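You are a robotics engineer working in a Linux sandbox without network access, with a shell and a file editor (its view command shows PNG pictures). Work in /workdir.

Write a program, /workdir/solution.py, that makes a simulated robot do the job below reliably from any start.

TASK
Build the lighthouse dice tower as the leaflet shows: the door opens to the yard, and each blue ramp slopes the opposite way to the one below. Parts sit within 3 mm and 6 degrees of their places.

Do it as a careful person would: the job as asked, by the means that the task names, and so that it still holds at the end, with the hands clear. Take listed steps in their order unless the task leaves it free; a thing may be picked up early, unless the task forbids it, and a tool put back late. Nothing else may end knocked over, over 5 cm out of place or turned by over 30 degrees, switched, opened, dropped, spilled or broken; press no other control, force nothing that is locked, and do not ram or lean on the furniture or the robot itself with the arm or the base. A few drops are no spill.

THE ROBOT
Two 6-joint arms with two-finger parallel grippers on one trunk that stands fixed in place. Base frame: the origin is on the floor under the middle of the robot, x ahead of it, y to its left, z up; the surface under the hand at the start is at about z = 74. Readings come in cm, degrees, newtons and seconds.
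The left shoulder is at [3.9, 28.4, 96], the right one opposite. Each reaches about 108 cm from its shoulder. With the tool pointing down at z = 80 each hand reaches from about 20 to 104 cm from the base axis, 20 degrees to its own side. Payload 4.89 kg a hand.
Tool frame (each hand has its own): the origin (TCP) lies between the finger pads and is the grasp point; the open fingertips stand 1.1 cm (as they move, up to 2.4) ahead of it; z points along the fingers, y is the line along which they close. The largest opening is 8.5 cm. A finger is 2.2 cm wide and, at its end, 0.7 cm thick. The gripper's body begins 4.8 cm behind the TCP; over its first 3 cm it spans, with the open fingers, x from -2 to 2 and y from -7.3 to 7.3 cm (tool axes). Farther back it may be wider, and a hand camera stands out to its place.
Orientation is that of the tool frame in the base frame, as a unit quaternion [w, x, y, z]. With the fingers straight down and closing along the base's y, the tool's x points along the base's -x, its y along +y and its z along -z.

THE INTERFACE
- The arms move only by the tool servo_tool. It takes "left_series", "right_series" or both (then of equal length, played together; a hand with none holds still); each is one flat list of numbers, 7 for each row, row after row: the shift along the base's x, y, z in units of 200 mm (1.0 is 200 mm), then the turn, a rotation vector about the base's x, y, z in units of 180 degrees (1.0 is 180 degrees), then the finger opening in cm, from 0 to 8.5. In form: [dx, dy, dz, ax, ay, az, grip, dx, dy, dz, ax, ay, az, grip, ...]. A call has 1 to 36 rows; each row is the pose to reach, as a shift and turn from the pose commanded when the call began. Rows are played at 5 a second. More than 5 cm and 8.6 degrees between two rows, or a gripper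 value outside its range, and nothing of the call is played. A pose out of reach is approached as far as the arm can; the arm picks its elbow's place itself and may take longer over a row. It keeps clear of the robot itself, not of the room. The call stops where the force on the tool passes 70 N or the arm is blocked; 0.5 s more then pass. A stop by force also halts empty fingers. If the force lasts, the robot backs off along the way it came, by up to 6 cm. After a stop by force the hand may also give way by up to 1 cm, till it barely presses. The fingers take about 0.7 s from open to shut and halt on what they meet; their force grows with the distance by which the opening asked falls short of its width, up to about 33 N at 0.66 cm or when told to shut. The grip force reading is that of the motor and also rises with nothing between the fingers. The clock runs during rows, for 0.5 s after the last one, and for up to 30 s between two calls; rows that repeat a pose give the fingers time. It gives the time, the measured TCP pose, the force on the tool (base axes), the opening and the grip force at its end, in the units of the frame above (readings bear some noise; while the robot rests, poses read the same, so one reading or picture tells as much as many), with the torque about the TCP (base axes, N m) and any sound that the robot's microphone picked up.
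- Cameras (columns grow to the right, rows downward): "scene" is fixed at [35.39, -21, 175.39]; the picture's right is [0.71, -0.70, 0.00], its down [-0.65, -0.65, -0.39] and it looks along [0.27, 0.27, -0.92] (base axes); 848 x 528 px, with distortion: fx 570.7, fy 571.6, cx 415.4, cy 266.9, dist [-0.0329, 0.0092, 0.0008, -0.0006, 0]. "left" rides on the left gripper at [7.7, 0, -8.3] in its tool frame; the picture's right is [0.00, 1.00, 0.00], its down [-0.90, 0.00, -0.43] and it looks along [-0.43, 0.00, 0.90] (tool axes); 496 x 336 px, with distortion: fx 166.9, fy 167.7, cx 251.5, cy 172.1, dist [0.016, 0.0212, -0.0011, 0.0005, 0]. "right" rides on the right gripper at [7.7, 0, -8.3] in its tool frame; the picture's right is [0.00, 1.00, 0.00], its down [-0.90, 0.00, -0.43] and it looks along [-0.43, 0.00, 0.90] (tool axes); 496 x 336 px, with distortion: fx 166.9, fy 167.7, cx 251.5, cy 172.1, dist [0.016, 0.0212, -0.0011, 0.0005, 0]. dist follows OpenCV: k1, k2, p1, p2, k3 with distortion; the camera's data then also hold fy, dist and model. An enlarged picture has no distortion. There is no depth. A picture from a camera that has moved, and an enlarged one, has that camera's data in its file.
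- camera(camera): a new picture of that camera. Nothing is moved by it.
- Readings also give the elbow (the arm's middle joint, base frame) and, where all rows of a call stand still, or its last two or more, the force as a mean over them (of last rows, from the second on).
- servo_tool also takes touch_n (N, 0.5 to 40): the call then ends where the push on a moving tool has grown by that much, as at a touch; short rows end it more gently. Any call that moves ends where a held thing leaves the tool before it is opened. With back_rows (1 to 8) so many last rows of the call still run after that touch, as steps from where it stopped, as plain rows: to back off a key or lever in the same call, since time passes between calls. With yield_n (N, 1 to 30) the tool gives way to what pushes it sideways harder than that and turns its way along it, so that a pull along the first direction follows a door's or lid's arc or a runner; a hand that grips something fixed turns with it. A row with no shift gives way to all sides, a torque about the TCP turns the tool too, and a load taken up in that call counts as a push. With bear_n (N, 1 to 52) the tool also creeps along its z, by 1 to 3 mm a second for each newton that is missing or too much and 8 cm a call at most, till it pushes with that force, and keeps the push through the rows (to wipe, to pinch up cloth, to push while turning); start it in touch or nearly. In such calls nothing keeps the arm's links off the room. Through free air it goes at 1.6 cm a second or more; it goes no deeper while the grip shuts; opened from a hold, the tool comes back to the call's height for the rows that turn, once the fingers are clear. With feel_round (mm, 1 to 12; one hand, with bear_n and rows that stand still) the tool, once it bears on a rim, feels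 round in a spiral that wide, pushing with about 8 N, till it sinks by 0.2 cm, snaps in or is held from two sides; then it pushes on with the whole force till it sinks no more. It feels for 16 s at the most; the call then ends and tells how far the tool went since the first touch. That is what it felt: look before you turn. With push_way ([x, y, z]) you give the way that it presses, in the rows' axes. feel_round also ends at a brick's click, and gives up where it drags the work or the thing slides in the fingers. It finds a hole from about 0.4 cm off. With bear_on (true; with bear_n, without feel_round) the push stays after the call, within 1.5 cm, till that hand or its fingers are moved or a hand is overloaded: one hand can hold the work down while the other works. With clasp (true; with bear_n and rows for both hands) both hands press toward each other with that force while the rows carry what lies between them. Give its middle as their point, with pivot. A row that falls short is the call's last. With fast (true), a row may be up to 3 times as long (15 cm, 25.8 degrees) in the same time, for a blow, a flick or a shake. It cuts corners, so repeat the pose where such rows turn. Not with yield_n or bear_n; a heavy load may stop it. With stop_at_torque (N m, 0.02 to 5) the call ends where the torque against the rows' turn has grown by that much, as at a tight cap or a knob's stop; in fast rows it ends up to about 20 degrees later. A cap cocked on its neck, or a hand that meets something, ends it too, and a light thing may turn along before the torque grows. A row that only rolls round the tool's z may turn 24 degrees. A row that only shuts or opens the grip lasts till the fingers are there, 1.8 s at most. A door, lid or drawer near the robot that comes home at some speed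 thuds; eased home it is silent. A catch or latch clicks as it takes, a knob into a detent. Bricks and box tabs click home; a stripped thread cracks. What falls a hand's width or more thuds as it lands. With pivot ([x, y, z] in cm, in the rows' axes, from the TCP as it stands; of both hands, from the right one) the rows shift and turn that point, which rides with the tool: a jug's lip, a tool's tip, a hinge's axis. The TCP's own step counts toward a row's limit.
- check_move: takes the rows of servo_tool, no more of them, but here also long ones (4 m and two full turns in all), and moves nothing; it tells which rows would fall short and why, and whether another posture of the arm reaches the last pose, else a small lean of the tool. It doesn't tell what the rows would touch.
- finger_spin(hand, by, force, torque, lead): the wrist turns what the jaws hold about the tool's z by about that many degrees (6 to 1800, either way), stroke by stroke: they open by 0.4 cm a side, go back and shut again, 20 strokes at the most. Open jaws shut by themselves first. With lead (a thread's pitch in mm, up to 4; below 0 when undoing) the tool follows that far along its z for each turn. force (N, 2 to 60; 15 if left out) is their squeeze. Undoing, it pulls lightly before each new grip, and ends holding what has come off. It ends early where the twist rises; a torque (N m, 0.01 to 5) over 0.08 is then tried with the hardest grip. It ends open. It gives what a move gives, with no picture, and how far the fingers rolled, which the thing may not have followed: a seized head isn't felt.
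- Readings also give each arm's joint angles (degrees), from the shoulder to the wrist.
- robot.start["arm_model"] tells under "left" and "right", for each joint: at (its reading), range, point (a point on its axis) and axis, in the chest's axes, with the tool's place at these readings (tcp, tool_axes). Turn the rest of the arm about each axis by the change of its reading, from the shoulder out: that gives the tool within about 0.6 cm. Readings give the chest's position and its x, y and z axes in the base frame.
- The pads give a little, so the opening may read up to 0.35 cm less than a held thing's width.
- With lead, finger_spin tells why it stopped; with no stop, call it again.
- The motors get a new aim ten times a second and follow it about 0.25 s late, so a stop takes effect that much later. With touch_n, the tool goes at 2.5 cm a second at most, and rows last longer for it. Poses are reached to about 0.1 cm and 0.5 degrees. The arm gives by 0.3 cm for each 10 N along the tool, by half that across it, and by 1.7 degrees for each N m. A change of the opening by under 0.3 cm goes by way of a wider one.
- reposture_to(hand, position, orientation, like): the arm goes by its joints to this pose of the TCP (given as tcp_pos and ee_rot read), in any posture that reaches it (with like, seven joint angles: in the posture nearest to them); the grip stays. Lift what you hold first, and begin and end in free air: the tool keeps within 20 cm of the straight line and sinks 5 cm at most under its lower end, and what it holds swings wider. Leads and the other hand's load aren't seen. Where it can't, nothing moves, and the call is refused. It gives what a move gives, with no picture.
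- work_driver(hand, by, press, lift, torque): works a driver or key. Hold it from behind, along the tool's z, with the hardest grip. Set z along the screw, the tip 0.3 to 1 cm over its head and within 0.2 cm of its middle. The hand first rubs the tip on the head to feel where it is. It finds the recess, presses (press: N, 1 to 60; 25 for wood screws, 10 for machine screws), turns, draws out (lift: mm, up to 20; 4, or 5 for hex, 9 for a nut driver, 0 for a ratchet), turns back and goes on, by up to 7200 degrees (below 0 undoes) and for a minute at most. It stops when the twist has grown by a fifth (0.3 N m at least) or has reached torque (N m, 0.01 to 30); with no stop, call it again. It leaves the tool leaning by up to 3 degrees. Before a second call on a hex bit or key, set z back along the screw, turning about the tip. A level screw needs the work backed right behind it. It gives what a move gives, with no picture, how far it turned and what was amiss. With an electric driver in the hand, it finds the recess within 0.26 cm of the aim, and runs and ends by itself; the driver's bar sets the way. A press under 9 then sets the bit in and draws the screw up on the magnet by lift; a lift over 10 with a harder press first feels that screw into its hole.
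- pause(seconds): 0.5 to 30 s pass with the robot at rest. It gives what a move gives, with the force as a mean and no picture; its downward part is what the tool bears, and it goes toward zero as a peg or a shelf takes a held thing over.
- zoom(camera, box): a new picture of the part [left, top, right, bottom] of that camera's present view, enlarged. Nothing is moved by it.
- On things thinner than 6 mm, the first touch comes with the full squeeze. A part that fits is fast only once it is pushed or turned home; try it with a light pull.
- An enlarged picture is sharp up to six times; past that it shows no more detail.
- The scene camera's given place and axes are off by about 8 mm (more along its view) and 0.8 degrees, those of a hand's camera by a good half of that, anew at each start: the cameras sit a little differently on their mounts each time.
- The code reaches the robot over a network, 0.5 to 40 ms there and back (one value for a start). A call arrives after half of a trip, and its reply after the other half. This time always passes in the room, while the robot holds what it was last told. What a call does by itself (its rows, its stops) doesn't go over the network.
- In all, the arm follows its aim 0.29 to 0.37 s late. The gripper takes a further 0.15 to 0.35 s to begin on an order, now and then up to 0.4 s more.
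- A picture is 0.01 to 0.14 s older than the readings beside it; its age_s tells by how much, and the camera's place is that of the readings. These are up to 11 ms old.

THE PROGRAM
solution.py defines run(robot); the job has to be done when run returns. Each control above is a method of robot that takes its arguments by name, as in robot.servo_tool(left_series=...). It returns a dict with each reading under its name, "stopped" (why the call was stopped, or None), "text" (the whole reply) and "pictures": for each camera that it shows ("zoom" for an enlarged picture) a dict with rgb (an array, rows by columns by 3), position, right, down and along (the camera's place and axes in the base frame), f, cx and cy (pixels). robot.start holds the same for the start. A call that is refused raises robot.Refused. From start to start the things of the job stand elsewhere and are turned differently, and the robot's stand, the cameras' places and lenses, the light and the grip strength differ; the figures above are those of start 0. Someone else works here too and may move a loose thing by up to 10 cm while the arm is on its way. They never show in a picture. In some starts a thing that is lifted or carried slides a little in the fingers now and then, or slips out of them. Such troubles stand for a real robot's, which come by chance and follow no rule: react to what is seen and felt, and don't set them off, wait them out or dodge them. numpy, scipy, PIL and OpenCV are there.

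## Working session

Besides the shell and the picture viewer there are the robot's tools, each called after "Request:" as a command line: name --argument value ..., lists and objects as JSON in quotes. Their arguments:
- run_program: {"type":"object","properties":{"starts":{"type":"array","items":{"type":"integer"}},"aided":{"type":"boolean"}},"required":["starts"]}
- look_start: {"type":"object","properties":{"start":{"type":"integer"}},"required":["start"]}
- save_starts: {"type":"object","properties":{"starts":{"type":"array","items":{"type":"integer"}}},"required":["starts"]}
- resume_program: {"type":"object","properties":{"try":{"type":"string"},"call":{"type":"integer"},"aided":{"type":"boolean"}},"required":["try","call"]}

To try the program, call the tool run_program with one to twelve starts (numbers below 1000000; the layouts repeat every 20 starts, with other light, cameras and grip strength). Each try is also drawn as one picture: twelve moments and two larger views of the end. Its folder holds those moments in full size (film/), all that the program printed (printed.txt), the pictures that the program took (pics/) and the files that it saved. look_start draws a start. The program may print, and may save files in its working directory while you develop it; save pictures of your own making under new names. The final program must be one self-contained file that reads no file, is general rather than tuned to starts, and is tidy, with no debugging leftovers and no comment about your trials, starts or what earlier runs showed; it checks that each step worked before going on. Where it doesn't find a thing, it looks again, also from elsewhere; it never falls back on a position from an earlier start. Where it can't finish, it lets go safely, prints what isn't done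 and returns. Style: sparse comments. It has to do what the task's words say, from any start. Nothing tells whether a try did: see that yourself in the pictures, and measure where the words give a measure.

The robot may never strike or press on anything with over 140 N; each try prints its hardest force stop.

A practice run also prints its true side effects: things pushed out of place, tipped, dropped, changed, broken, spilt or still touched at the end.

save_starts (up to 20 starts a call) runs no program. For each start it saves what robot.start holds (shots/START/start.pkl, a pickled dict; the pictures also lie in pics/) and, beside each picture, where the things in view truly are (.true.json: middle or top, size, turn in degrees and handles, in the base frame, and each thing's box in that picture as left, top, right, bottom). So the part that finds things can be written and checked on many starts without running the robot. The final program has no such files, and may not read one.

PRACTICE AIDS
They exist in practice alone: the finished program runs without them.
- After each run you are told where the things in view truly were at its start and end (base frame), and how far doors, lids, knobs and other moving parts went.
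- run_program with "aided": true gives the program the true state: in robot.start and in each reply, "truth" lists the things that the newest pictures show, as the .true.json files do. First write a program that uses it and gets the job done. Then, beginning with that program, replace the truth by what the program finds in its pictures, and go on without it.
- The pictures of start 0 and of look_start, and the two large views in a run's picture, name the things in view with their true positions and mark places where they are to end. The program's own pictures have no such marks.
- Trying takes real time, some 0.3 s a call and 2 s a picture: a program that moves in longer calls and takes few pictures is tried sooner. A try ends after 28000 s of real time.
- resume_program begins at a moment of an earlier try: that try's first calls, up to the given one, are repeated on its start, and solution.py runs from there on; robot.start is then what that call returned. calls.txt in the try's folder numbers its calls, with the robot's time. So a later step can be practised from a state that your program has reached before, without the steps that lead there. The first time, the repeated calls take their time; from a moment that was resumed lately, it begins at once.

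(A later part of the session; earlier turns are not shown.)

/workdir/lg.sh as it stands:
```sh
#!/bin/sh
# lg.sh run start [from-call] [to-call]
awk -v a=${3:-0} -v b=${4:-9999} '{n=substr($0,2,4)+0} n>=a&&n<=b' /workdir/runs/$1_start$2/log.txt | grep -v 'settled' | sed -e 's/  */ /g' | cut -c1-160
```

View /tmp/m.png

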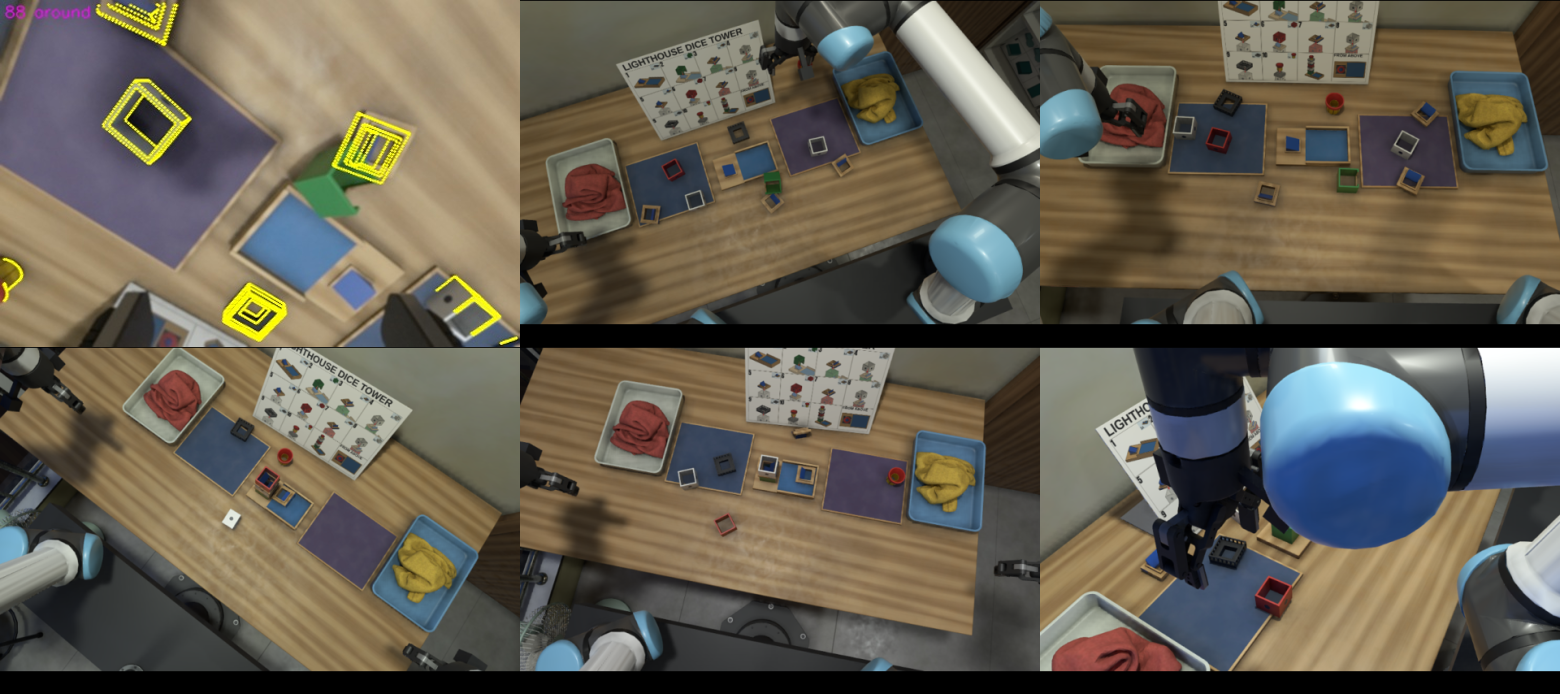

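```bash
cd /workdir && for r in runs/015*; do echo $r $(grep -c zoom $r/calls.txt) $(ls $r/pics | wc -l) $(du -sm $r | cut -f1) $(tail -2 $r/log.txt | head -1 | cut -c1-22); done; free -m; cat runs/015_start202/printed.txt; ls runs/015_start202 | grep -v jpg; ./lg.sh 015 205 44 330 | grep -v -e "confirm False" -e REVIEWED | cut -c1-150
```

```text
runs/015_start201 75 156 34 [190 402.9 89] TRO
runs/015_start202 231 468 53 [426 615.1 132] TRO
runs/015_start203 165 336 91 [540 1442.7 390] co
runs/015_start205 235 476 63 [549 1659.4 659] TRO
runs/015_start208 223 452 95 [586 1561.0 652] TRO
runs/015_start210 120 246 75 [450 956.7 234] co
runs/015_start213 183 372 95 [570 1323.9 317] co
runs/015_start219 249 504 99 [571 1760.4 844] TRO
               total        used        free      shared  buff/cache   available
Mem:            3987         388        3473          13         376        3598
Swap:              0           0           0
calls.txt
film
film.png
log.txt
pics
printed.txt
solution.py
[ 45 85.8 33] door [43.74 6.16 73.92] yaw 112.6 tilt 0.1 0.58 like 0.84 d=[ 0.04 -0.14 -0.08] yaw 113.0 tilt 0
[ 45 85.8 34] CHOSE green door storey [43.74 6.16 73.92] yaw 112.6 tilt 0.1 left (180, 0) False
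[ 47 89.2 35] inspect True [43.72 6.19 73.94] yaw 112.6 tilt 0.1 like 0.76 d=[ 0.02 -0.11 -0.06] yaw 113.0 tilt 0
[ 53 99.9 35] inhand [-0.08, 0.034, 1.88] [ 0.09 0.04 -4.38] yaw 180.0 tilt 0.2 5.19 like 0.80 d=[ 0.06 -0.18 -0.05] yaw 113.0 tilt 0
[ 54 104.2 35] INJECT tumble green door storey [45.51 10.53 87.83] yaw 112.2 tilt 70.8
[ 55 106.0 35] SOUND heard: thud
[ 56 108.5 35] TROUBLE in play Trouble('the green door storey slipped out')
[ 85 149.4 42] stock green door storey [46.63 2.85 78.96] yaw -126.9 tilt 179.8
[ 85 149.4 42] around [47.03 6.71 75.95] None
[ 87 155.7 43] door [46.62 2.96 78.87] yaw 24.8 tilt 179.8 0.39 like 0.85 d=[ 0.02 0.07 -0.13] yaw -92.0 tilt 180
[ 87 155.7 73] CHOSE green door storey [46.62 2.96 78.87] yaw 24.8 tilt 179.8 right (270, -135) [33.5 -6. 76.54] yaw 90.0 tilt 90.0
[ 91 196.9 75] inspect True [46.75 2.86 78.92] yaw 143.8 tilt 179.8 like 0.75 d=[ 0.16 -0.05 -0.08] yaw -92.0 tilt 180
[ 93 203.1 75] touch at [45.43 2.89 76.78] short 0.24 [-0.4, -0.4, 0.4]
[ 94 204.4 75] TROUBLE in pick Trouble('the fingers met something on the way to the green door storey')
[122 243.5 105] CHOSE green door storey [46.75 2.86 78.92] yaw 143.8 tilt 179.8 right (270, -135) [33.5 -6. 76.54] yaw 90.0 tilt 90.0
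[126 280.7 107] inspect True [46.72 2.87 78.89] yaw 146.1 tilt 179.8 like 0.77 d=[ 0.13 -0.04 -0.11] yaw -92.0 tilt 180
[128 286.9 107] touch at [45.48 2.99 76.79] short 0.23 [-0.1, -0.4, 0.7]
[129 288.1 107] TROUBLE in pick Trouble('the fingers met something on the way to the green door storey')
[157 331.0 144] CHOSE green door storey [46.72 2.87 78.89] yaw 146.1 tilt 179.8 right (270, -135) [33.5 -6. 76.54] yaw 90.0 tilt 90.0
[161 371.5 146] inspect True [46.73 2.82 78.9 ] yaw 128.9 tilt 179.6 like 0.76 d=[ 0.14 -0.1 -0.1 ] yaw -92.0 tilt 180
[163 377.9 146] touch at [45.61 2.89 76.77] short 0.15 [-0.5, 0.4, 1.2]
[164 379.4 146] TROUBLE in pick Trouble('the fingers met something on the way to the green door storey')
[192 421.1 184] CHOSE green door storey [46.73 2.82 78.9 ] yaw 128.9 tilt 179.6 right (270, -135) [33.5 -6. 76.54] yaw 90.0 tilt 90.0
[196 461.5 188] inspect True [46.73 2.85 78.88] yaw 162.1 tilt 179.7 like 0.76 d=[ 0.14 -0.06 -0.12] yaw -92.0 tilt 180
[198 469.0 188] touch at [45.63 2.97 76.78] short 0.2 [-0.5, 0.5, 0.9]
[199 470.4 188] TROUBLE in pick Trouble('the fingers met something on the way to the green door storey')
[227 513.8 231] CHOSE green door storey [46.73 2.85 78.88] yaw 162.1 tilt 179.7 right (270, -135) [33.5 -6. 76.54] yaw 90.0 tilt 90.0
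[231 554.3 234] inspect True [46.74 2.85 78.92] yaw 108.0 tilt 179.8 like 0.74 d=[ 0.14 -0.06 -0.08] yaw -92.0 tilt 180
[233 561.2 234] touch at [45.42 2.87 76.8 ] short 0.24 [0.5, -0.6, 0.3]
[234 562.5 234] TROUBLE in pick Trouble('the fingers met something on the way to the green door storey')
[262 602.8 267] CHOSE green door storey [46.74 2.85 78.92] yaw 108.0 tilt 179.8 right (270, -135) [33.5 -6. 76.54] yaw 90.0 tilt 90.0
[266 642.5 339] inspect True [46.73 2.89 78.9 ] yaw 138.3 tilt 179.7 like 0.75 d=[ 0.14 -0.02 -0.1 ] yaw -92.0 tilt 180
[268 651.1 339] touch at [45.39 2.9 76.77] short 0.26 [1.4, 0.6, 0.6]
[269 653.1 339] TROUBLE in pick Trouble('the fingers met something on the way to the green door storey')
[297 733.5 374] CHOSE green door storey [46.73 2.89 78.9 ] yaw 138.3 tilt 179.7 right (270, -135) [33.5 -6. 76.54] yaw 90.0 tilt 90.0
[301 776.5 377] inspect True [46.73 2.88 78.91] yaw 146.8 tilt 179.8 like 0.76 d=[ 0.13 -0.03 -0.09] yaw -92.0 tilt 180
[303 790.5 377] touch at [45.48 2.97 76.77] short 0.19 [0.4, 0.3, 0.9]
[304 792.6 377] TROUBLE in pick Trouble('the fingers met something on the way to the green door storey')
```

```bash
cd /workdir && f(){ ./lg.sh 015 $1 $2 $3 | grep -v -e "confirm False" -e REVIEWED -e centred -e " tower " -e "touch at" -e SOUND -e "slipped out" -e "inhand \[" | sed -E 's/^\[ *([0-9]+)[^]]*\]/\1/' | cut -c1-135; }; f 208 44 470; echo ====; f 219 44 400
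```

```text
47 door [ 66.16 -38.18 74.75] yaw -0.1 tilt 0.2 -0.0 like 0.10 
50 stock green door storey [ 71.41 -32.7 74.82] yaw 2.4 tilt 0.5
50 around [ 66.15 -38.18 77.25] None
53 door [ 71.38 -32.71 74.87] yaw 2.4 tilt 0.3 0.8 like 0.84 d=[ 0.07 -0.02 -0.03] yaw 2.0 tilt 0
53 CHOSE green door storey [ 71.38 -32.71 74.87] yaw 2.4 tilt 0.3 right (90, 0) False
56 inspect True [ 71.37 -32.69 74.84] yaw 2.5 tilt 0.4 like 0.73 d=[ 0.08 0.02 -0.06] yaw 2.0 tilt 0
63 INJECT carry green door storey [66.73 -2.97 82.31] yaw -75.7 tilt 0.2
97 stock green door storey [67.78 -1.07 74.95] yaw -107.8 tilt 21.3
97 around [65.96 2.47 76.01] None
100 door [67.79 -0.93 74.87] yaw -107.6 tilt 21.4 0.58 like 0.86 d=[ 0.06 -0.01 -0.1 ] yaw -108.0 tilt 22
100 CHOSE green door storey [67.79 -0.93 74.87] yaw -107.6 tilt 21.4 right (180, 0) False
102 inspect True [67.79 -0.96 74.89] yaw -107.7 tilt 21.4 like 0.80 d=[ 0.05 -0.05 -0.09] yaw -108.0 tilt 22
160 INSERTED [ 0.11 0.04 -0.02] q [ 27.6 42.5 84. 126.4 89.8 -62.2]
165 door [61.98 2.48 75.31] yaw -90.2 tilt 0.2 0.37 like 0.85 d=[ 0.07 -0.02 -0.09] yaw -90.0 tilt 0
165 confirm True levels 1 [61.98 2.48 75.31] yaw -90.2 tilt 0.2 False
167 wayup True ramp deck [ 47.83 -16.01 73.85] yaw 162.2 tilt 0.6 [0.82, 0.73] like 0.81 d=[ 0.14 0.08 -0.1 ] yaw 162.0 tilt 0
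169 wayup True ramp deck [ 82.59 -29.58 73.93] yaw -87.0 tilt 0.5 [0.77, 0.7] like 0.76 d=[ 0.07 -0.08 -0.02] yaw -87.0 tilt 0
171 wayup True ramp deck [ 41.89 -33.01 73.87] yaw -3.8 tilt 0.4 [0.8, 0.74] like 0.79 d=[ 0.08 0.08 -0.08] yaw -4.0 tilt 0
171 CHOSE ramp deck [ 47.83 -16.01 73.85] yaw 162.2 tilt 0.6 right (270, 0) False
173 inspect True [ 47.82 -16.1 74. ] yaw 161.7 tilt 0.5 like 0.78 d=[ 0.1 -0. 0.05] yaw 162.0 tilt 0
180 INJECT tumble ramp deck [ 52.86 -12.62 86.14] yaw 162.0 tilt 65.7
189 door [61.96 2.46 75.37] yaw -89.8 tilt 0.3 0.34 like 0.85 d=[ 0.04 -0.03 -0.03] yaw -90.0 tilt 0
189 confirm True levels 1 [61.96 2.46 75.37] yaw -89.8 tilt 0.3 False
191 stock ramp deck [63.5 -3.18 77.63] yaw -90.2 tilt 159.3
191 around [ 52.13 -14.5 76.01] None
193 wayup True ramp deck [63.4 -3.2 77.83] yaw -88.6 tilt 158.8 [0.75, 0.67] like 0.74 d=[ 0.1 -0.1 -0.01] yaw 89.0 tilt 159
193 CHOSE ramp deck [ 82.59 -29.58 73.93] yaw -87.0 tilt 0.5 right (0, 0) False
195 inspect True [ 82.54 -29.6 73.94] yaw -86.9 tilt 0.6 like 0.85 d=[ 0.04 -0.08 -0.01] yaw -87.0 tilt 0
216 INSERTED [-0.02 0.01 0.06] q [ 27.9 40.7 83.7 124.8 90.2 -62.4]
220 confirm True levels 2 [61.88 2.47 79.9 ] yaw 90.2 tilt 0.6 like 0.82 d=[ 0.07 -0.05 0.05] yaw 90.0 tilt 0
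220 CHOSE white storey [ 67.93 -18.66 74.82] yaw 29.4 tilt 0.5 right (270, 0) False
222 inspect True [ 67.91 -18.65 74.89] yaw 29.5 tilt 0.3 like 0.84 d=[ 0.1 -0.04 -0.01] yaw 29.0 tilt 0
233 INJECT over white storey [61.04 2.38 84.55] yaw -89.4 tilt 0.1
240 confirm True levels 2 [61.94 2.46 79.88] yaw 90.5 tilt 0.5 like 0.81 d=[ 0.02 -0.04 0.03] yaw 90.0 tilt 0
243 around [60.92 2.44 76.01] None
260 CHOSE white storey [64.63 30.37 74.84] yaw 13.2 tilt 0.5 left (270, 0) False
263 inspect True [64.57 30.31 74.9 ] yaw 13.2 tilt 0.3 like 0.79 d=[ 0.07 -0.08 0. ] yaw 103.0 tilt 0
281 INSERTED [-0.06 -0.07 -0.08] q [ 23.9 35.3 88.8 124.3 89.9 24.3]
285 confirm True levels 3 [61.85 2.5 81.16] yaw -89.7 tilt 0.2 like 0.76 d=[ 0.04 -0.1 -0.04] yaw -180.0 tilt 0
285 CHOSE ramp deck [ 41.89 -33.01 73.87] yaw -3.8 tilt 0.4 left (0, 0) False
287 inspect True [ 41.91 -33.1 73.94] yaw -3.8 tilt 1.2 like 0.81 d=[ 0.08 0.02 -0.01] yaw -4.0 tilt 0
294 TROUBLE in play Trouble('the left arm did not get through')
295 INJECT tumble ramp deck [ 41.08 -32.45 84.4 ] yaw -3.9 tilt 5.3
303 confirm True levels 3 [61.86 2.51 81.17] yaw -89.7 tilt 0.1 like 0.78 d=[ 0.06 -0.09 -0.03] yaw -180.0 tilt 0
305 stock ramp deck [ 43.41 -30.74 74.04] yaw 9.1 tilt 0.8
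305 around [ 41.31 -32.38 76.01] None
323 stock white storey [46.82 7.28 76.85] yaw -81.1 tilt 91.4
325 wayup True ramp deck [ 43.42 -30.72 73.93] yaw 8.6 tilt 0.4 [0.79, 0.71] like 0.78 d=[ 0.12 -0.11 -0.02] yaw 9.0 tilt 0
325 CHOSE ramp deck [ 43.42 -30.72 73.93] yaw 8.6 tilt 0.4 left (0, 0) False
328 inspect True [ 43.47 -30.71 73.91] yaw 8.7 tilt 0.8 like 0.81 d=[ 0.15 -0.12 -0.04] yaw 9.0 tilt 0
348 INSERTED [ 0.05 0.01 -0.01] q [ 23.7 33.7 87.5 120.9 89.1 -65.7]
351 confirm True levels 4 [61.89 2.52 84.74] yaw -89.5 tilt 0.2 like 0.80 d=[ 0.09 -0.08 0.09] yaw -89.0 tilt 0
351 CHOSE red storey [53.65 28.57 74.79] yaw 61.1 tilt 0.6 left (270, 0) False
353 inspect True [53.57 28.56 74.91] yaw 60.8 tilt 0.4 like 0.79 d=[ 0.06 -0.03 0.01] yaw 61.0 tilt 0
360 INJECT tumble red storey [57.51 34.15 86.32] yaw -118.6 tilt 74.4
368 confirm True levels 4 [61.93 2.53 84.68] yaw -89.4 tilt 0.6 like 0.82 d=[ 0.11 -0.07 0.03] yaw -89.0 tilt 0
371 stock red storey [43.74 28.34 74.07] yaw 71.5 tilt 1.1
371 around [54.58 35.8 76.01] None
371 CHOSE red storey [43.74 28.34 74.07] yaw 71.5 tilt 1.1 left (270, 0) False
373 inspect True [43.8 28.38 73.97] yaw 71.2 tilt 0.6 like 0.78 d=[ 0.08 -0.02 -0.03] yaw -109.0 tilt 180
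393 INSERTED [ 0.12 0.01 -0.05] q [ 24. 32.3 85.6 117.8 90.6 24.4]
397 confirm True levels 5 [61.84 2.42 85.94] yaw -89.7 tilt 0.2 like 0.74 d=[ 0.03 -0.07 -0.06] yaw -90.0 tilt 180
400 stock ramp deck [63.47 -3.79 75.86] yaw 88.9 tilt 19.8
400 around [63.4 -3.8 76.29] None
400 TROUBLE in choose Trouble('no way to take the ramp deck')
402 confirm True levels 5 [61.86 2.45 85.97] yaw -89.8 tilt 0.6 like 0.73 d=[ 0.05 -0.04 -0.03] yaw -90.0 tilt 180
405 wayup True ramp deck [63.37 -3.87 76.11] yaw 88.9 tilt 21.1 [0.76, 0.81] like 0.75 d=[0.07 0.42 1.35] yaw 89.0 tilt 159
407 around [63.37 -3.28 77.65] None
407 TROUBLE in choose Trouble('no way to take the ramp deck')
409 confirm True levels 5 [61.84 2.43 85.98] yaw -89.8 tilt 0.4 like 0.73 d=[ 0.04 -0.05 -0.02] yaw -90.0 tilt 180
427 stock ramp deck [63.72 -3.62 75.59] yaw 88.9 tilt 20.8
430 wayup True ramp deck [63.35 -3.87 76.09] yaw 88.9 tilt 21.1 [0.75, 0.79] like 0.74 d=[0.06 0.42 1.33] yaw 89.0 tilt 159
432 around [63.36 -3.28 77.63] None
432 TROUBLE in choose Trouble('no way to take the ramp deck')
434 confirm True levels 5 [61.87 2.44 85.97] yaw -89.8 tilt 0.6 like 0.73 d=[ 0.06 -0.04 -0.03] yaw -90.0 tilt 180
452 stock ramp deck [54.46 -4.43 76.71] yaw -83.3 tilt 66.2
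452 CHOSE ramp deck [54.46 -4.43 76.71] yaw -83.3 tilt 66.2 left (270, 120) [44. -7.55 76.55] yaw -0.0 tilt 70.0
460 around [55.97 -4.41 77.38] None
460 inspect False [54.46 -4.43 76.71] yaw -83.3 tilt 66.2 like 0.11 
460 TROUBLE in advance Trouble('the ramp deck is not in sight')
462 confirm True levels 5 [61.85 2.46 85.99] yaw -89.8 tilt 0.2 like 0.74 d=[ 0.05 -0.04 -0.01] yaw -90.0 tilt 180
====
54 door [ 49.78 -17.37 73.9 ] yaw -79.4 tilt 0.4 0.59 like 0.85 d=[-0.11 0.12 -0.1 ] yaw -79.0 tilt 0
54 CHOSE green door storey [ 49.78 -17.37 73.9 ] yaw -79.4 tilt 0.4 right (90, 0) False
56 inspect True [ 49.82 -17.38 73.93] yaw -79.2 tilt 1.0 like 0.76 d=[-0.09 0.08 -0.07] yaw -79.0 tilt 0
63 INJECT tumble green door storey [ 45.98 -19.72 82.55] yaw -77.8 tilt 69.4
96 around [ 50.07 -18.9 75.97] None
114 stock green door storey [49.03 -9.91 76.57] yaw 123.8 tilt 89.4
114 CHOSE green door storey [49.03 -9.91 76.57] yaw 123.8 tilt 89.4 right (180, -30) False
116 inspect True [48.93 -9.83 76.49] yaw 123.8 tilt 89.9 like 0.79 d=[-0.17 0.09 -0.1 ] yaw -46.0 tilt 90
142 INSERTED [-0.02 0.01 0.05] q [ 20.5 46.9 85.1 143.2 62.1 -66.9]
147 door [66.68 7.56 75.32] yaw -89.8 tilt 0.2 0.36 like 0.82 d=[-0.12 0.05 -0.08] yaw -90.0 tilt 0
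147 confirm True levels 1 [66.68 7.56 75.32] yaw -89.8 tilt 0.2 False
150 wayup True ramp deck [78.36 2.06 73.91] yaw -60.7 tilt 0.4 [0.8, 0.71] like 0.79 d=[-0.05 0.06 -0.04] yaw -61.0 tilt 0
153 wayup True ramp deck [78.57 -9.83 74.52] yaw 148.2 tilt 12.8 [0.75, 0.53] like 0.74 d=[-0.03 0.03 -0.08] yaw 148.0 tilt 13
155 wayup True ramp deck [ 53.93 -27.95 73.84] yaw -65.0 tilt 0.4 [0.84, 0.76] like 0.83 d=[-0.08 0.04 -0.11] yaw -65.0 tilt 0
155 CHOSE ramp deck [78.36 2.06 73.91] yaw -60.7 tilt 0.4 left (270, 0) False
158 inspect True [78.33 2.03 74.02] yaw -60.7 tilt 0.5 like 0.81 d=[-0.06 0.03 0.07] yaw -61.0 tilt 0
165 INJECT tumble ramp deck [78.44 0.03 87.07] yaw -61.0 tilt 46.4
175 door [66.7 7.62 75.3 ] yaw -89.8 tilt 0.2 0.52 like 0.84 d=[-0.1 0.12 -0.1 ] yaw -90.0 tilt 0
175 confirm True levels 1 [66.7 7.62 75.3 ] yaw -89.8 tilt 0.2 False
178 around [77.13 -0.79 75.97] None
196 stock ramp deck [58.6 -2.16 76.91] yaw -170.9 tilt 73.9
196 CHOSE ramp deck [78.57 -9.83 74.52] yaw 148.2 tilt 12.8 right (270, 0) False
198 inspect True [78.53 -9.87 74.52] yaw 147.9 tilt 12.2 like 0.81 d=[-0.08 -0.02 -0.06] yaw 148.0 tilt 13
210 inhand SLID [0.047, -0.004, 0.953] [-0.07 0. -2.6 ] yaw 90.3 tilt 0.6 5.82 like 0.78 d=[-0.09 -0.02 -0.14] yaw 90.0 tilt 1
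222 INSERTED [-0.02 -0.08 -0.03] q [ 29.5 48.7 67.9 117. 90.6 29.4]
226 confirm True levels 2 [66.72 7.55 79.8 ] yaw 90.2 tilt 0.5 like 0.80 d=[-0.09 0.05 -0.05] yaw 90.0 tilt 0
226 CHOSE white storey [51.04 -1.44 73.98] yaw 68.9 tilt 0.3 left (270, 0) False
229 inspect True [51.09 -1.44 73.94] yaw 68.8 tilt 0.5 like 0.80 d=[-0.03 0.06 -0.06] yaw -21.0 tilt 0
249 INSERTED [-0.04 -0.03 0.01] q [ 18.5 36.8 86. 122.9 89.9 19. ]
252 confirm True levels 3 [66.66 7.57 81.13] yaw -89.6 tilt 0.3 like 0.78 d=[-0.03 0.07 -0.07] yaw 0.0 tilt 0
252 CHOSE ramp deck [ 53.93 -27.95 73.84] yaw -65.0 tilt 0.4 right (90, 0) False
255 inspect True [ 53.92 -27.95 73.82] yaw -64.9 tilt 0.8 like 0.81 d=[-0.11 0.04 -0.13] yaw -65.0 tilt 0
262 INJECT tumble ramp deck [ 58.02 -26.03 83.25] yaw -64.4 tilt 62.4
270 confirm True levels 3 [66.67 7.6 81.13] yaw -89.6 tilt 0.3 like 0.76 d=[-0.02 0.09 -0.07] yaw 0.0 tilt 0
273 stock ramp deck [ 60.04 -24.34 77.29] yaw 130.9 tilt 179.3
273 around [ 56.35 -26.86 75.97] None
275 wayup True ramp deck [ 60.35 -24.19 74.77] yaw -49.2 tilt 0.4 [0.83, 0.75] like 0.82 d=[-0.06 0.1 -0.08] yaw -49.0 tilt 0
275 CHOSE ramp deck [ 60.35 -24.19 74.77] yaw -49.2 tilt 0.4 right (90, 0) False
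277 inspect True [ 60.31 -24.21 74.8 ] yaw -49.1 tilt 0.6 like 0.83 d=[-0.1 0.08 -0.05] yaw -49.0 tilt 0
284 STOPPED stopped in row 15 (right hand): the held thing left the tool; the commanded pose is now the measured one
291 confirm True levels 3 [66.67 7.6 81.14] yaw -89.6 tilt 0.2 like 0.75 d=[-0.02 0.09 -0.06] yaw 0.0 tilt 0
293 stock ramp deck [68.43 -4.25 75.13] yaw -89.0 tilt 1.5
293 around [70.73 2.75 75.97] None
296 wayup True ramp deck [68.36 -4.18 75.28] yaw -89.3 tilt 0.4 [0.81, 0.73] like 0.80 d=[-0.05 0.01 -0.07] yaw -89.0 tilt 0
296 CHOSE ramp deck [58.6 -2.16 76.91] yaw -170.9 tilt 73.9 right (180, -105) [42.9 0.9 76.51] yaw -135.0 tilt 70.0
300 around [60.18 -2.1 77.37] None
300 inspect False [58.6 -2.16 76.91] yaw -170.9 tilt 73.9 like 0.04 
302 stock ramp deck [68.44 -4.12 75.11] yaw -89.5 tilt 1.1
302 around [68.35 -4.19 76.93] None
302 TROUBLE in choose Trouble('no way to take the ramp deck')
307 confirm True levels 3 [66.66 7.58 81.13] yaw -89.7 tilt 0.2 like 0.76 d=[-0.03 0.07 -0.07] yaw 0.0 tilt 0
324 stock ramp deck [59.65 2.11 76.73] yaw 73.1 tilt 58.1
326 wayup True ramp deck [68.37 -4.2 75.3 ] yaw -89.3 tilt 0.2 [0.81, 0.72] like 0.80 d=[-0.04 0. -0.05] yaw -89.0 tilt 0
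326 CHOSE ramp deck [59.65 2.11 76.73] yaw 73.1 tilt 58.1 left (270, -75) [44.9 1.1 76.51] yaw 45.0 tilt 70.0
331 around [61.05 2.08 77.6 ] None
331 inspect False [59.65 2.11 76.73] yaw 73.1 tilt 58.1 like 0.16 
334 around [68.36 -4.2 76.95] None
334 TROUBLE in choose Trouble('no way to take the ramp deck')
339 confirm True levels 3 [66.65 7.59 81.13] yaw -89.6 tilt 0.2 like 0.75 d=[-0.05 0.08 -0.07] yaw 0.0 tilt 0
356 stock ramp deck [ 57.91 -11.7 74.96] yaw 90.0 tilt 27.4
356 stock ramp deck [68.49 -4.07 74.91] yaw -89.6 tilt 2.5
358 wayup False ramp deck [ 57.91 -11.7 74.96] yaw 90.0 tilt 27.4 [0.12, 0.21] like 0.04 
360 around [ 58.67 -11.7 76.42] None
362 wayup True ramp deck [68.37 -4.16 75.29] yaw -89.3 tilt 0.2 [0.81, 0.73] like 0.80 d=[-0.04 0.04 -0.06] yaw -89.0 tilt 0
364 around [68.36 -4.16 76.94] None
364 TROUBLE in choose Trouble('no way to take the ramp deck')
369 confirm True levels 3 [66.65 7.57 81.12] yaw -89.6 tilt 0.2 like 0.76 d=[-0.05 0.06 -0.08] yaw 0.0 tilt 0
386 TROUBLE in advance Trouble('the ramp deck is not in sight')
391 confirm True levels 3 [66.68 7.58 81.13] yaw -89.6 tilt 0.2 like 0.75 d=[-0.02 0.08 -0.07] yaw 0.0 tilt 0
```

```bash
cd /workdir && f(){ ./lg.sh 015 $1 $2 $3 | grep -e INJECT -e TROUBLE -e "SET DOWN" -e stock -e False -e "CHOSE.*\] .*\[" | grep -v -e "slipped out" -e "confirm False levels 0" -e "CHOSE.*False$" | sed -E 's/^\[ *([0-9]+)[^]]*\]/\1/' | cut -c1-125; }; for s in 203 210 213; do echo == $s; f $s 44 600; done; grep -h centred runs/015*/log.txt | sed -e 's/  */ /g' | cut -d']' -f2,3 | head -40 | paste -sd'|' | sed 's/ centred//g'
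```

```text
== 203
60 INJECT tumble green door storey [44.11 12.59 83.26] yaw 161.4 tilt 65.8
92 stock green door storey [56.14 8.33 79. ] yaw -162.4 tilt 179.4
134 confirm True levels 0 [66.8 7.39 80.27] yaw -133.7 tilt 179.7 False
134 CHOSE green door storey [66.8 7.39 80.27] yaw -133.7 tilt 179.7 left (90, -120) [41.5 4. 76.56] yaw -90.0 tilt 90.0
150 SET DOWN [41.44 4. 76.63] yaw -90.1 tilt 90.1
177 confirm True levels 1 [66.83 7.58 75.28] yaw -89.9 tilt 0.3 False
216 INJECT carry white storey [73.45 19.29 84.72] yaw -89.8 tilt 0.0
221 confirm False levels 2 [67. 7.51 81.12] yaw -89.8 tilt 0.0 like 0.15 d=[0.1 0.11 1.62] yaw 90.0 tilt 0
225 stock white storey [64.46 18.84 74.84] yaw 22.1 tilt 0.3
262 INJECT tumble ramp deck [ 48.92 -23.29 86.95] yaw 43.4 tilt 55.9
267 confirm False levels 3 [67.01 7.43 84.66] yaw -90.1 tilt 0.0 like 0.17 
272 stock ramp deck [ 55.7 -17.14 74.86] yaw -146.9 tilt 22.8
313 INJECT tumble red storey [62.53 31.5 84.85] yaw -107.6 tilt 56.0
318 confirm False levels 4 [66.98 7.47 85.91] yaw -89.9 tilt 0.0 like 0.12 d=[0.08 0.07 1.61] yaw -90.0 tilt 0
322 stock red storey [67.11 38.58 74.68] yaw 3.0 tilt 0.7
347 CHOSE ramp deck [ 55.16 -17.47 76.34] yaw 32.7 tilt 158.9 right (0, -105) [44.9 -1.1 76.51] yaw 45.0 tilt 70.0
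357 INJECT carry ramp deck [44.9 -1.1 81.51] yaw 45.0 tilt 70.0
366 stock ramp deck [44.43 -5.92 74. ] yaw 40.2 tilt 0.6
426 INJECT tumble black gallery [66.39 21.36 86.45] yaw -74.8 tilt 58.0
431 confirm False levels 7 [66.86 7.48 94.18] yaw -89.7 tilt 0.0 like 0.14 
452 stock black gallery [50.09 23.85 76.94] yaw 56.5 tilt 173.7
455 CHOSE black gallery [50.16 23.73 76.6 ] yaw 34.9 tilt 179.7 left (90, -120) [45.08 0.92 76.95] yaw -45.0 tilt 90.0
468 SET DOWN [45.2 0.78 77.11] yaw -135.3 tilt 90.2
479 TROUBLE in look_in_hand Trouble('the black gallery cannot be made out in the hand')
484 confirm False levels 7 [66.92 7.49 94.18] yaw -89.7 tilt 0.0 like 0.13 
488 stock black gallery [33.09 3.74 74.76] yaw 63.3 tilt 2.7
== 210
88 confirm True levels 1 [61.88 7.75 75.33] yaw -90.3 tilt 0.4 False
105 INJECT tumble ramp deck [78.72 -5.92 81.97] yaw -1.6 tilt 57.4
111 confirm False levels 1 [61.88 7.75 79.89] yaw 89.7 tilt 0.0 like 0.18 
115 confirm True levels 1 [61.9 7.73 75.28] yaw -90.2 tilt 0.3 False
118 stock ramp deck [78.19 -3.94 74.07] yaw -23.6 tilt 1.9
181 INJECT tumble ramp deck [49.95 31.17 84.23] yaw -14.8 tilt 64.6
187 confirm False levels 3 [61.89 7.61 84.68] yaw -90.5 tilt 0.0 like 0.19 
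191 stock ramp deck [50.12 34. 74.3 ] yaw -15.9 tilt 4.9
239 INJECT over red storey [61.4 7.42 89.12] yaw -90.0 tilt 0.2
244 confirm False levels 4 [61.85 7.62 85.97] yaw -90.2 tilt 0.0 like 0.12 d=[0.05 0.02 1.67] yaw -91.0 tilt 0
248 stock red storey [48.73 8.34 76.67] yaw -88.4 tilt 83.1
253 TROUBLE in pick Trouble('the fingers met something on the way to the red storey')
256 confirm False levels 4 [61.93 7.65 85.92] yaw -90.6 tilt 0.0 like 0.12 d=[0.13 0.05 1.62] yaw -91.0 tilt 0
303 INJECT tumble ramp deck [ 83.18 -33.9 82.67] yaw 66.6 tilt 47.4
309 confirm False levels 5 [61.87 7.62 89.46] yaw 89.5 tilt 0.0 like 0.18 
314 stock ramp deck [ 89.88 -32.55 74. ] yaw 9.8 tilt 0.7
412 INJECT tumble lamp room [ 38.72 -15.77 85.75] yaw -113.3 tilt 72.7
418 confirm False levels 8 [61.79 7.64 95.06] yaw -90.9 tilt 0.0 like 0.16 d=[0.09 0.04 2.16] yaw 89.0 tilt 0
423 stock lamp room [ 40.83 -14.6 73.99] yaw -6.5 tilt 0.9
== 213
54 INJECT tumble green door storey [88.55 13.55 81.81] yaw -133.5 tilt 55.5
85 stock green door storey [80.7 12.09 76.78] yaw -133.0 tilt 91.3
85 CHOSE green door storey [80.7 12.09 76.78] yaw -133.0 tilt 91.3 left (90, -90) [43.5 0. 76.58] yaw -90.0 tilt 90.0
93 TROUBLE in look_in_hand Trouble('the green door storey cannot be made out in the hand')
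98 SET DOWN [44.17 1.85 76.51] yaw -135.3 tilt 89.8
207 stock green door storey [72.77 21.55 78.42] yaw 173.7 tilt 91.8
207 CHOSE green door storey [72.77 21.55 78.42] yaw 173.7 tilt 91.8 left (270, -45) [46. 0. 73.99] yaw 0.0 tilt 0.0
269 confirm True levels 1 [71.89 17.44 75.33] yaw -89.8 tilt 0.4 False
312 INJECT over white storey [71.4 17.61 84.62] yaw -89.6 tilt 0.4
334 stock ramp deck [55.85 21.79 74. ] yaw -167.3 tilt 0.4
334 inspect False [59.45 13.37 73.86] yaw 172.3 tilt 0.8 like 0.01 
374 INJECT over red storey [71.48 17.22 88.83] yaw -89.5 tilt 0.2
411 INJECT tumble ramp deck [ 76.67 -16.93 86.55] yaw -46.3 tilt 53.6
416 confirm False levels 5 [71.91 17.39 89.41] yaw 90.8 tilt 0.0 like 0.13 
421 stock ramp deck [ 79.1 -21.61 74.61] yaw -50.9 tilt 0.9
512 INJECT tumble lamp room [84.64 -1.82 87.53] yaw -91.0 tilt 52.5
517 confirm False levels 8 [71.82 17.39 95.14] yaw -88.5 tilt 0.0 like 0.17 d=[ 0.12 -0.01 2.24] yaw -178.0 tilt 0
522 stock lamp room [78.53 3.63 75.74] yaw 55.0 tilt 79.2
532 TROUBLE in sight_tower Trouble('no clear way for the left arm')
537 SET DOWN [56.15 0.02 74.17] yaw -45.0 tilt 0.4
539 confirm False levels 8 [71.79 17.37 95.14] yaw -88.6 tilt 0.0 like 0.17 d=[ 0.09 -0.03 2.24] yaw -178.0 tilt 0
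 [ 0.01 -0.12] [ 0.01 -0.12| [0.01 0.02] [0.01 0.02| [0.02 0. ] [0.02 0. | [0.11 0.06] [-0.02 -0.01| [ 0.05 -0.1 ] [ 0.04 -0.1 | [0.03 0.08] [ 0.03 -0.07| [-0.07 -0.1 ] [-0.02 -0. | [0.02 0.02] [0.02 0.02| [ 0.05 -0.02] [ 0.05 -0.02| [0.08 0.05] [-0.02 -0.04| [ 0.08 -0.05] [-0.02 -0. | [-0.11 -0.04] [-0.11 -0.04| [-0.06 0.03] [-0.02 -0.04| [0.01 0.1 ] [-0.03 -0.05| [0.02 0.01] [0.02 0.01| [-0.13 -0.06] [-0. 0.05| [-0.1 -0.05] [-0.1 -0.05| [-0.04 0.07] [-0.05 0.07| [-0.11 -0.01] [-0.05 -0.01| [-0.13 0.16] [-0.03 0.04| [-0.15 -0.07] [-0.07 -0.08| [ 0.11 -0.1 ] [ 0. -0.| [ 0.09 -0.01] [-0.01 -0.02| [-0.03 -0.12] [-0.03 -0.03| [0.17 0.01] [-0.02 -0.12| [0.03 0.01] [0.03 0.01| [ 0.11 -0.02] [ 0.11 -0.02| [-0.16 0.06] [-0.01 0.01| [-0.01 -0. ] [-0.01 -0. | [0.01 0.04] [0.01 0.04| [0.05 0.02] [0.05 0.02| [-0.01 0.07] [-0.01 0.07| [-0.07 0.05] [ 0.06 -0. | [-0.02 0.08] [0.01 0.01| [ 0.02 -0.01] [ 0.02 -0.01| [0.01 0.18] [0.02 0.07| [-0. 0.02] [-0. 0.02
```

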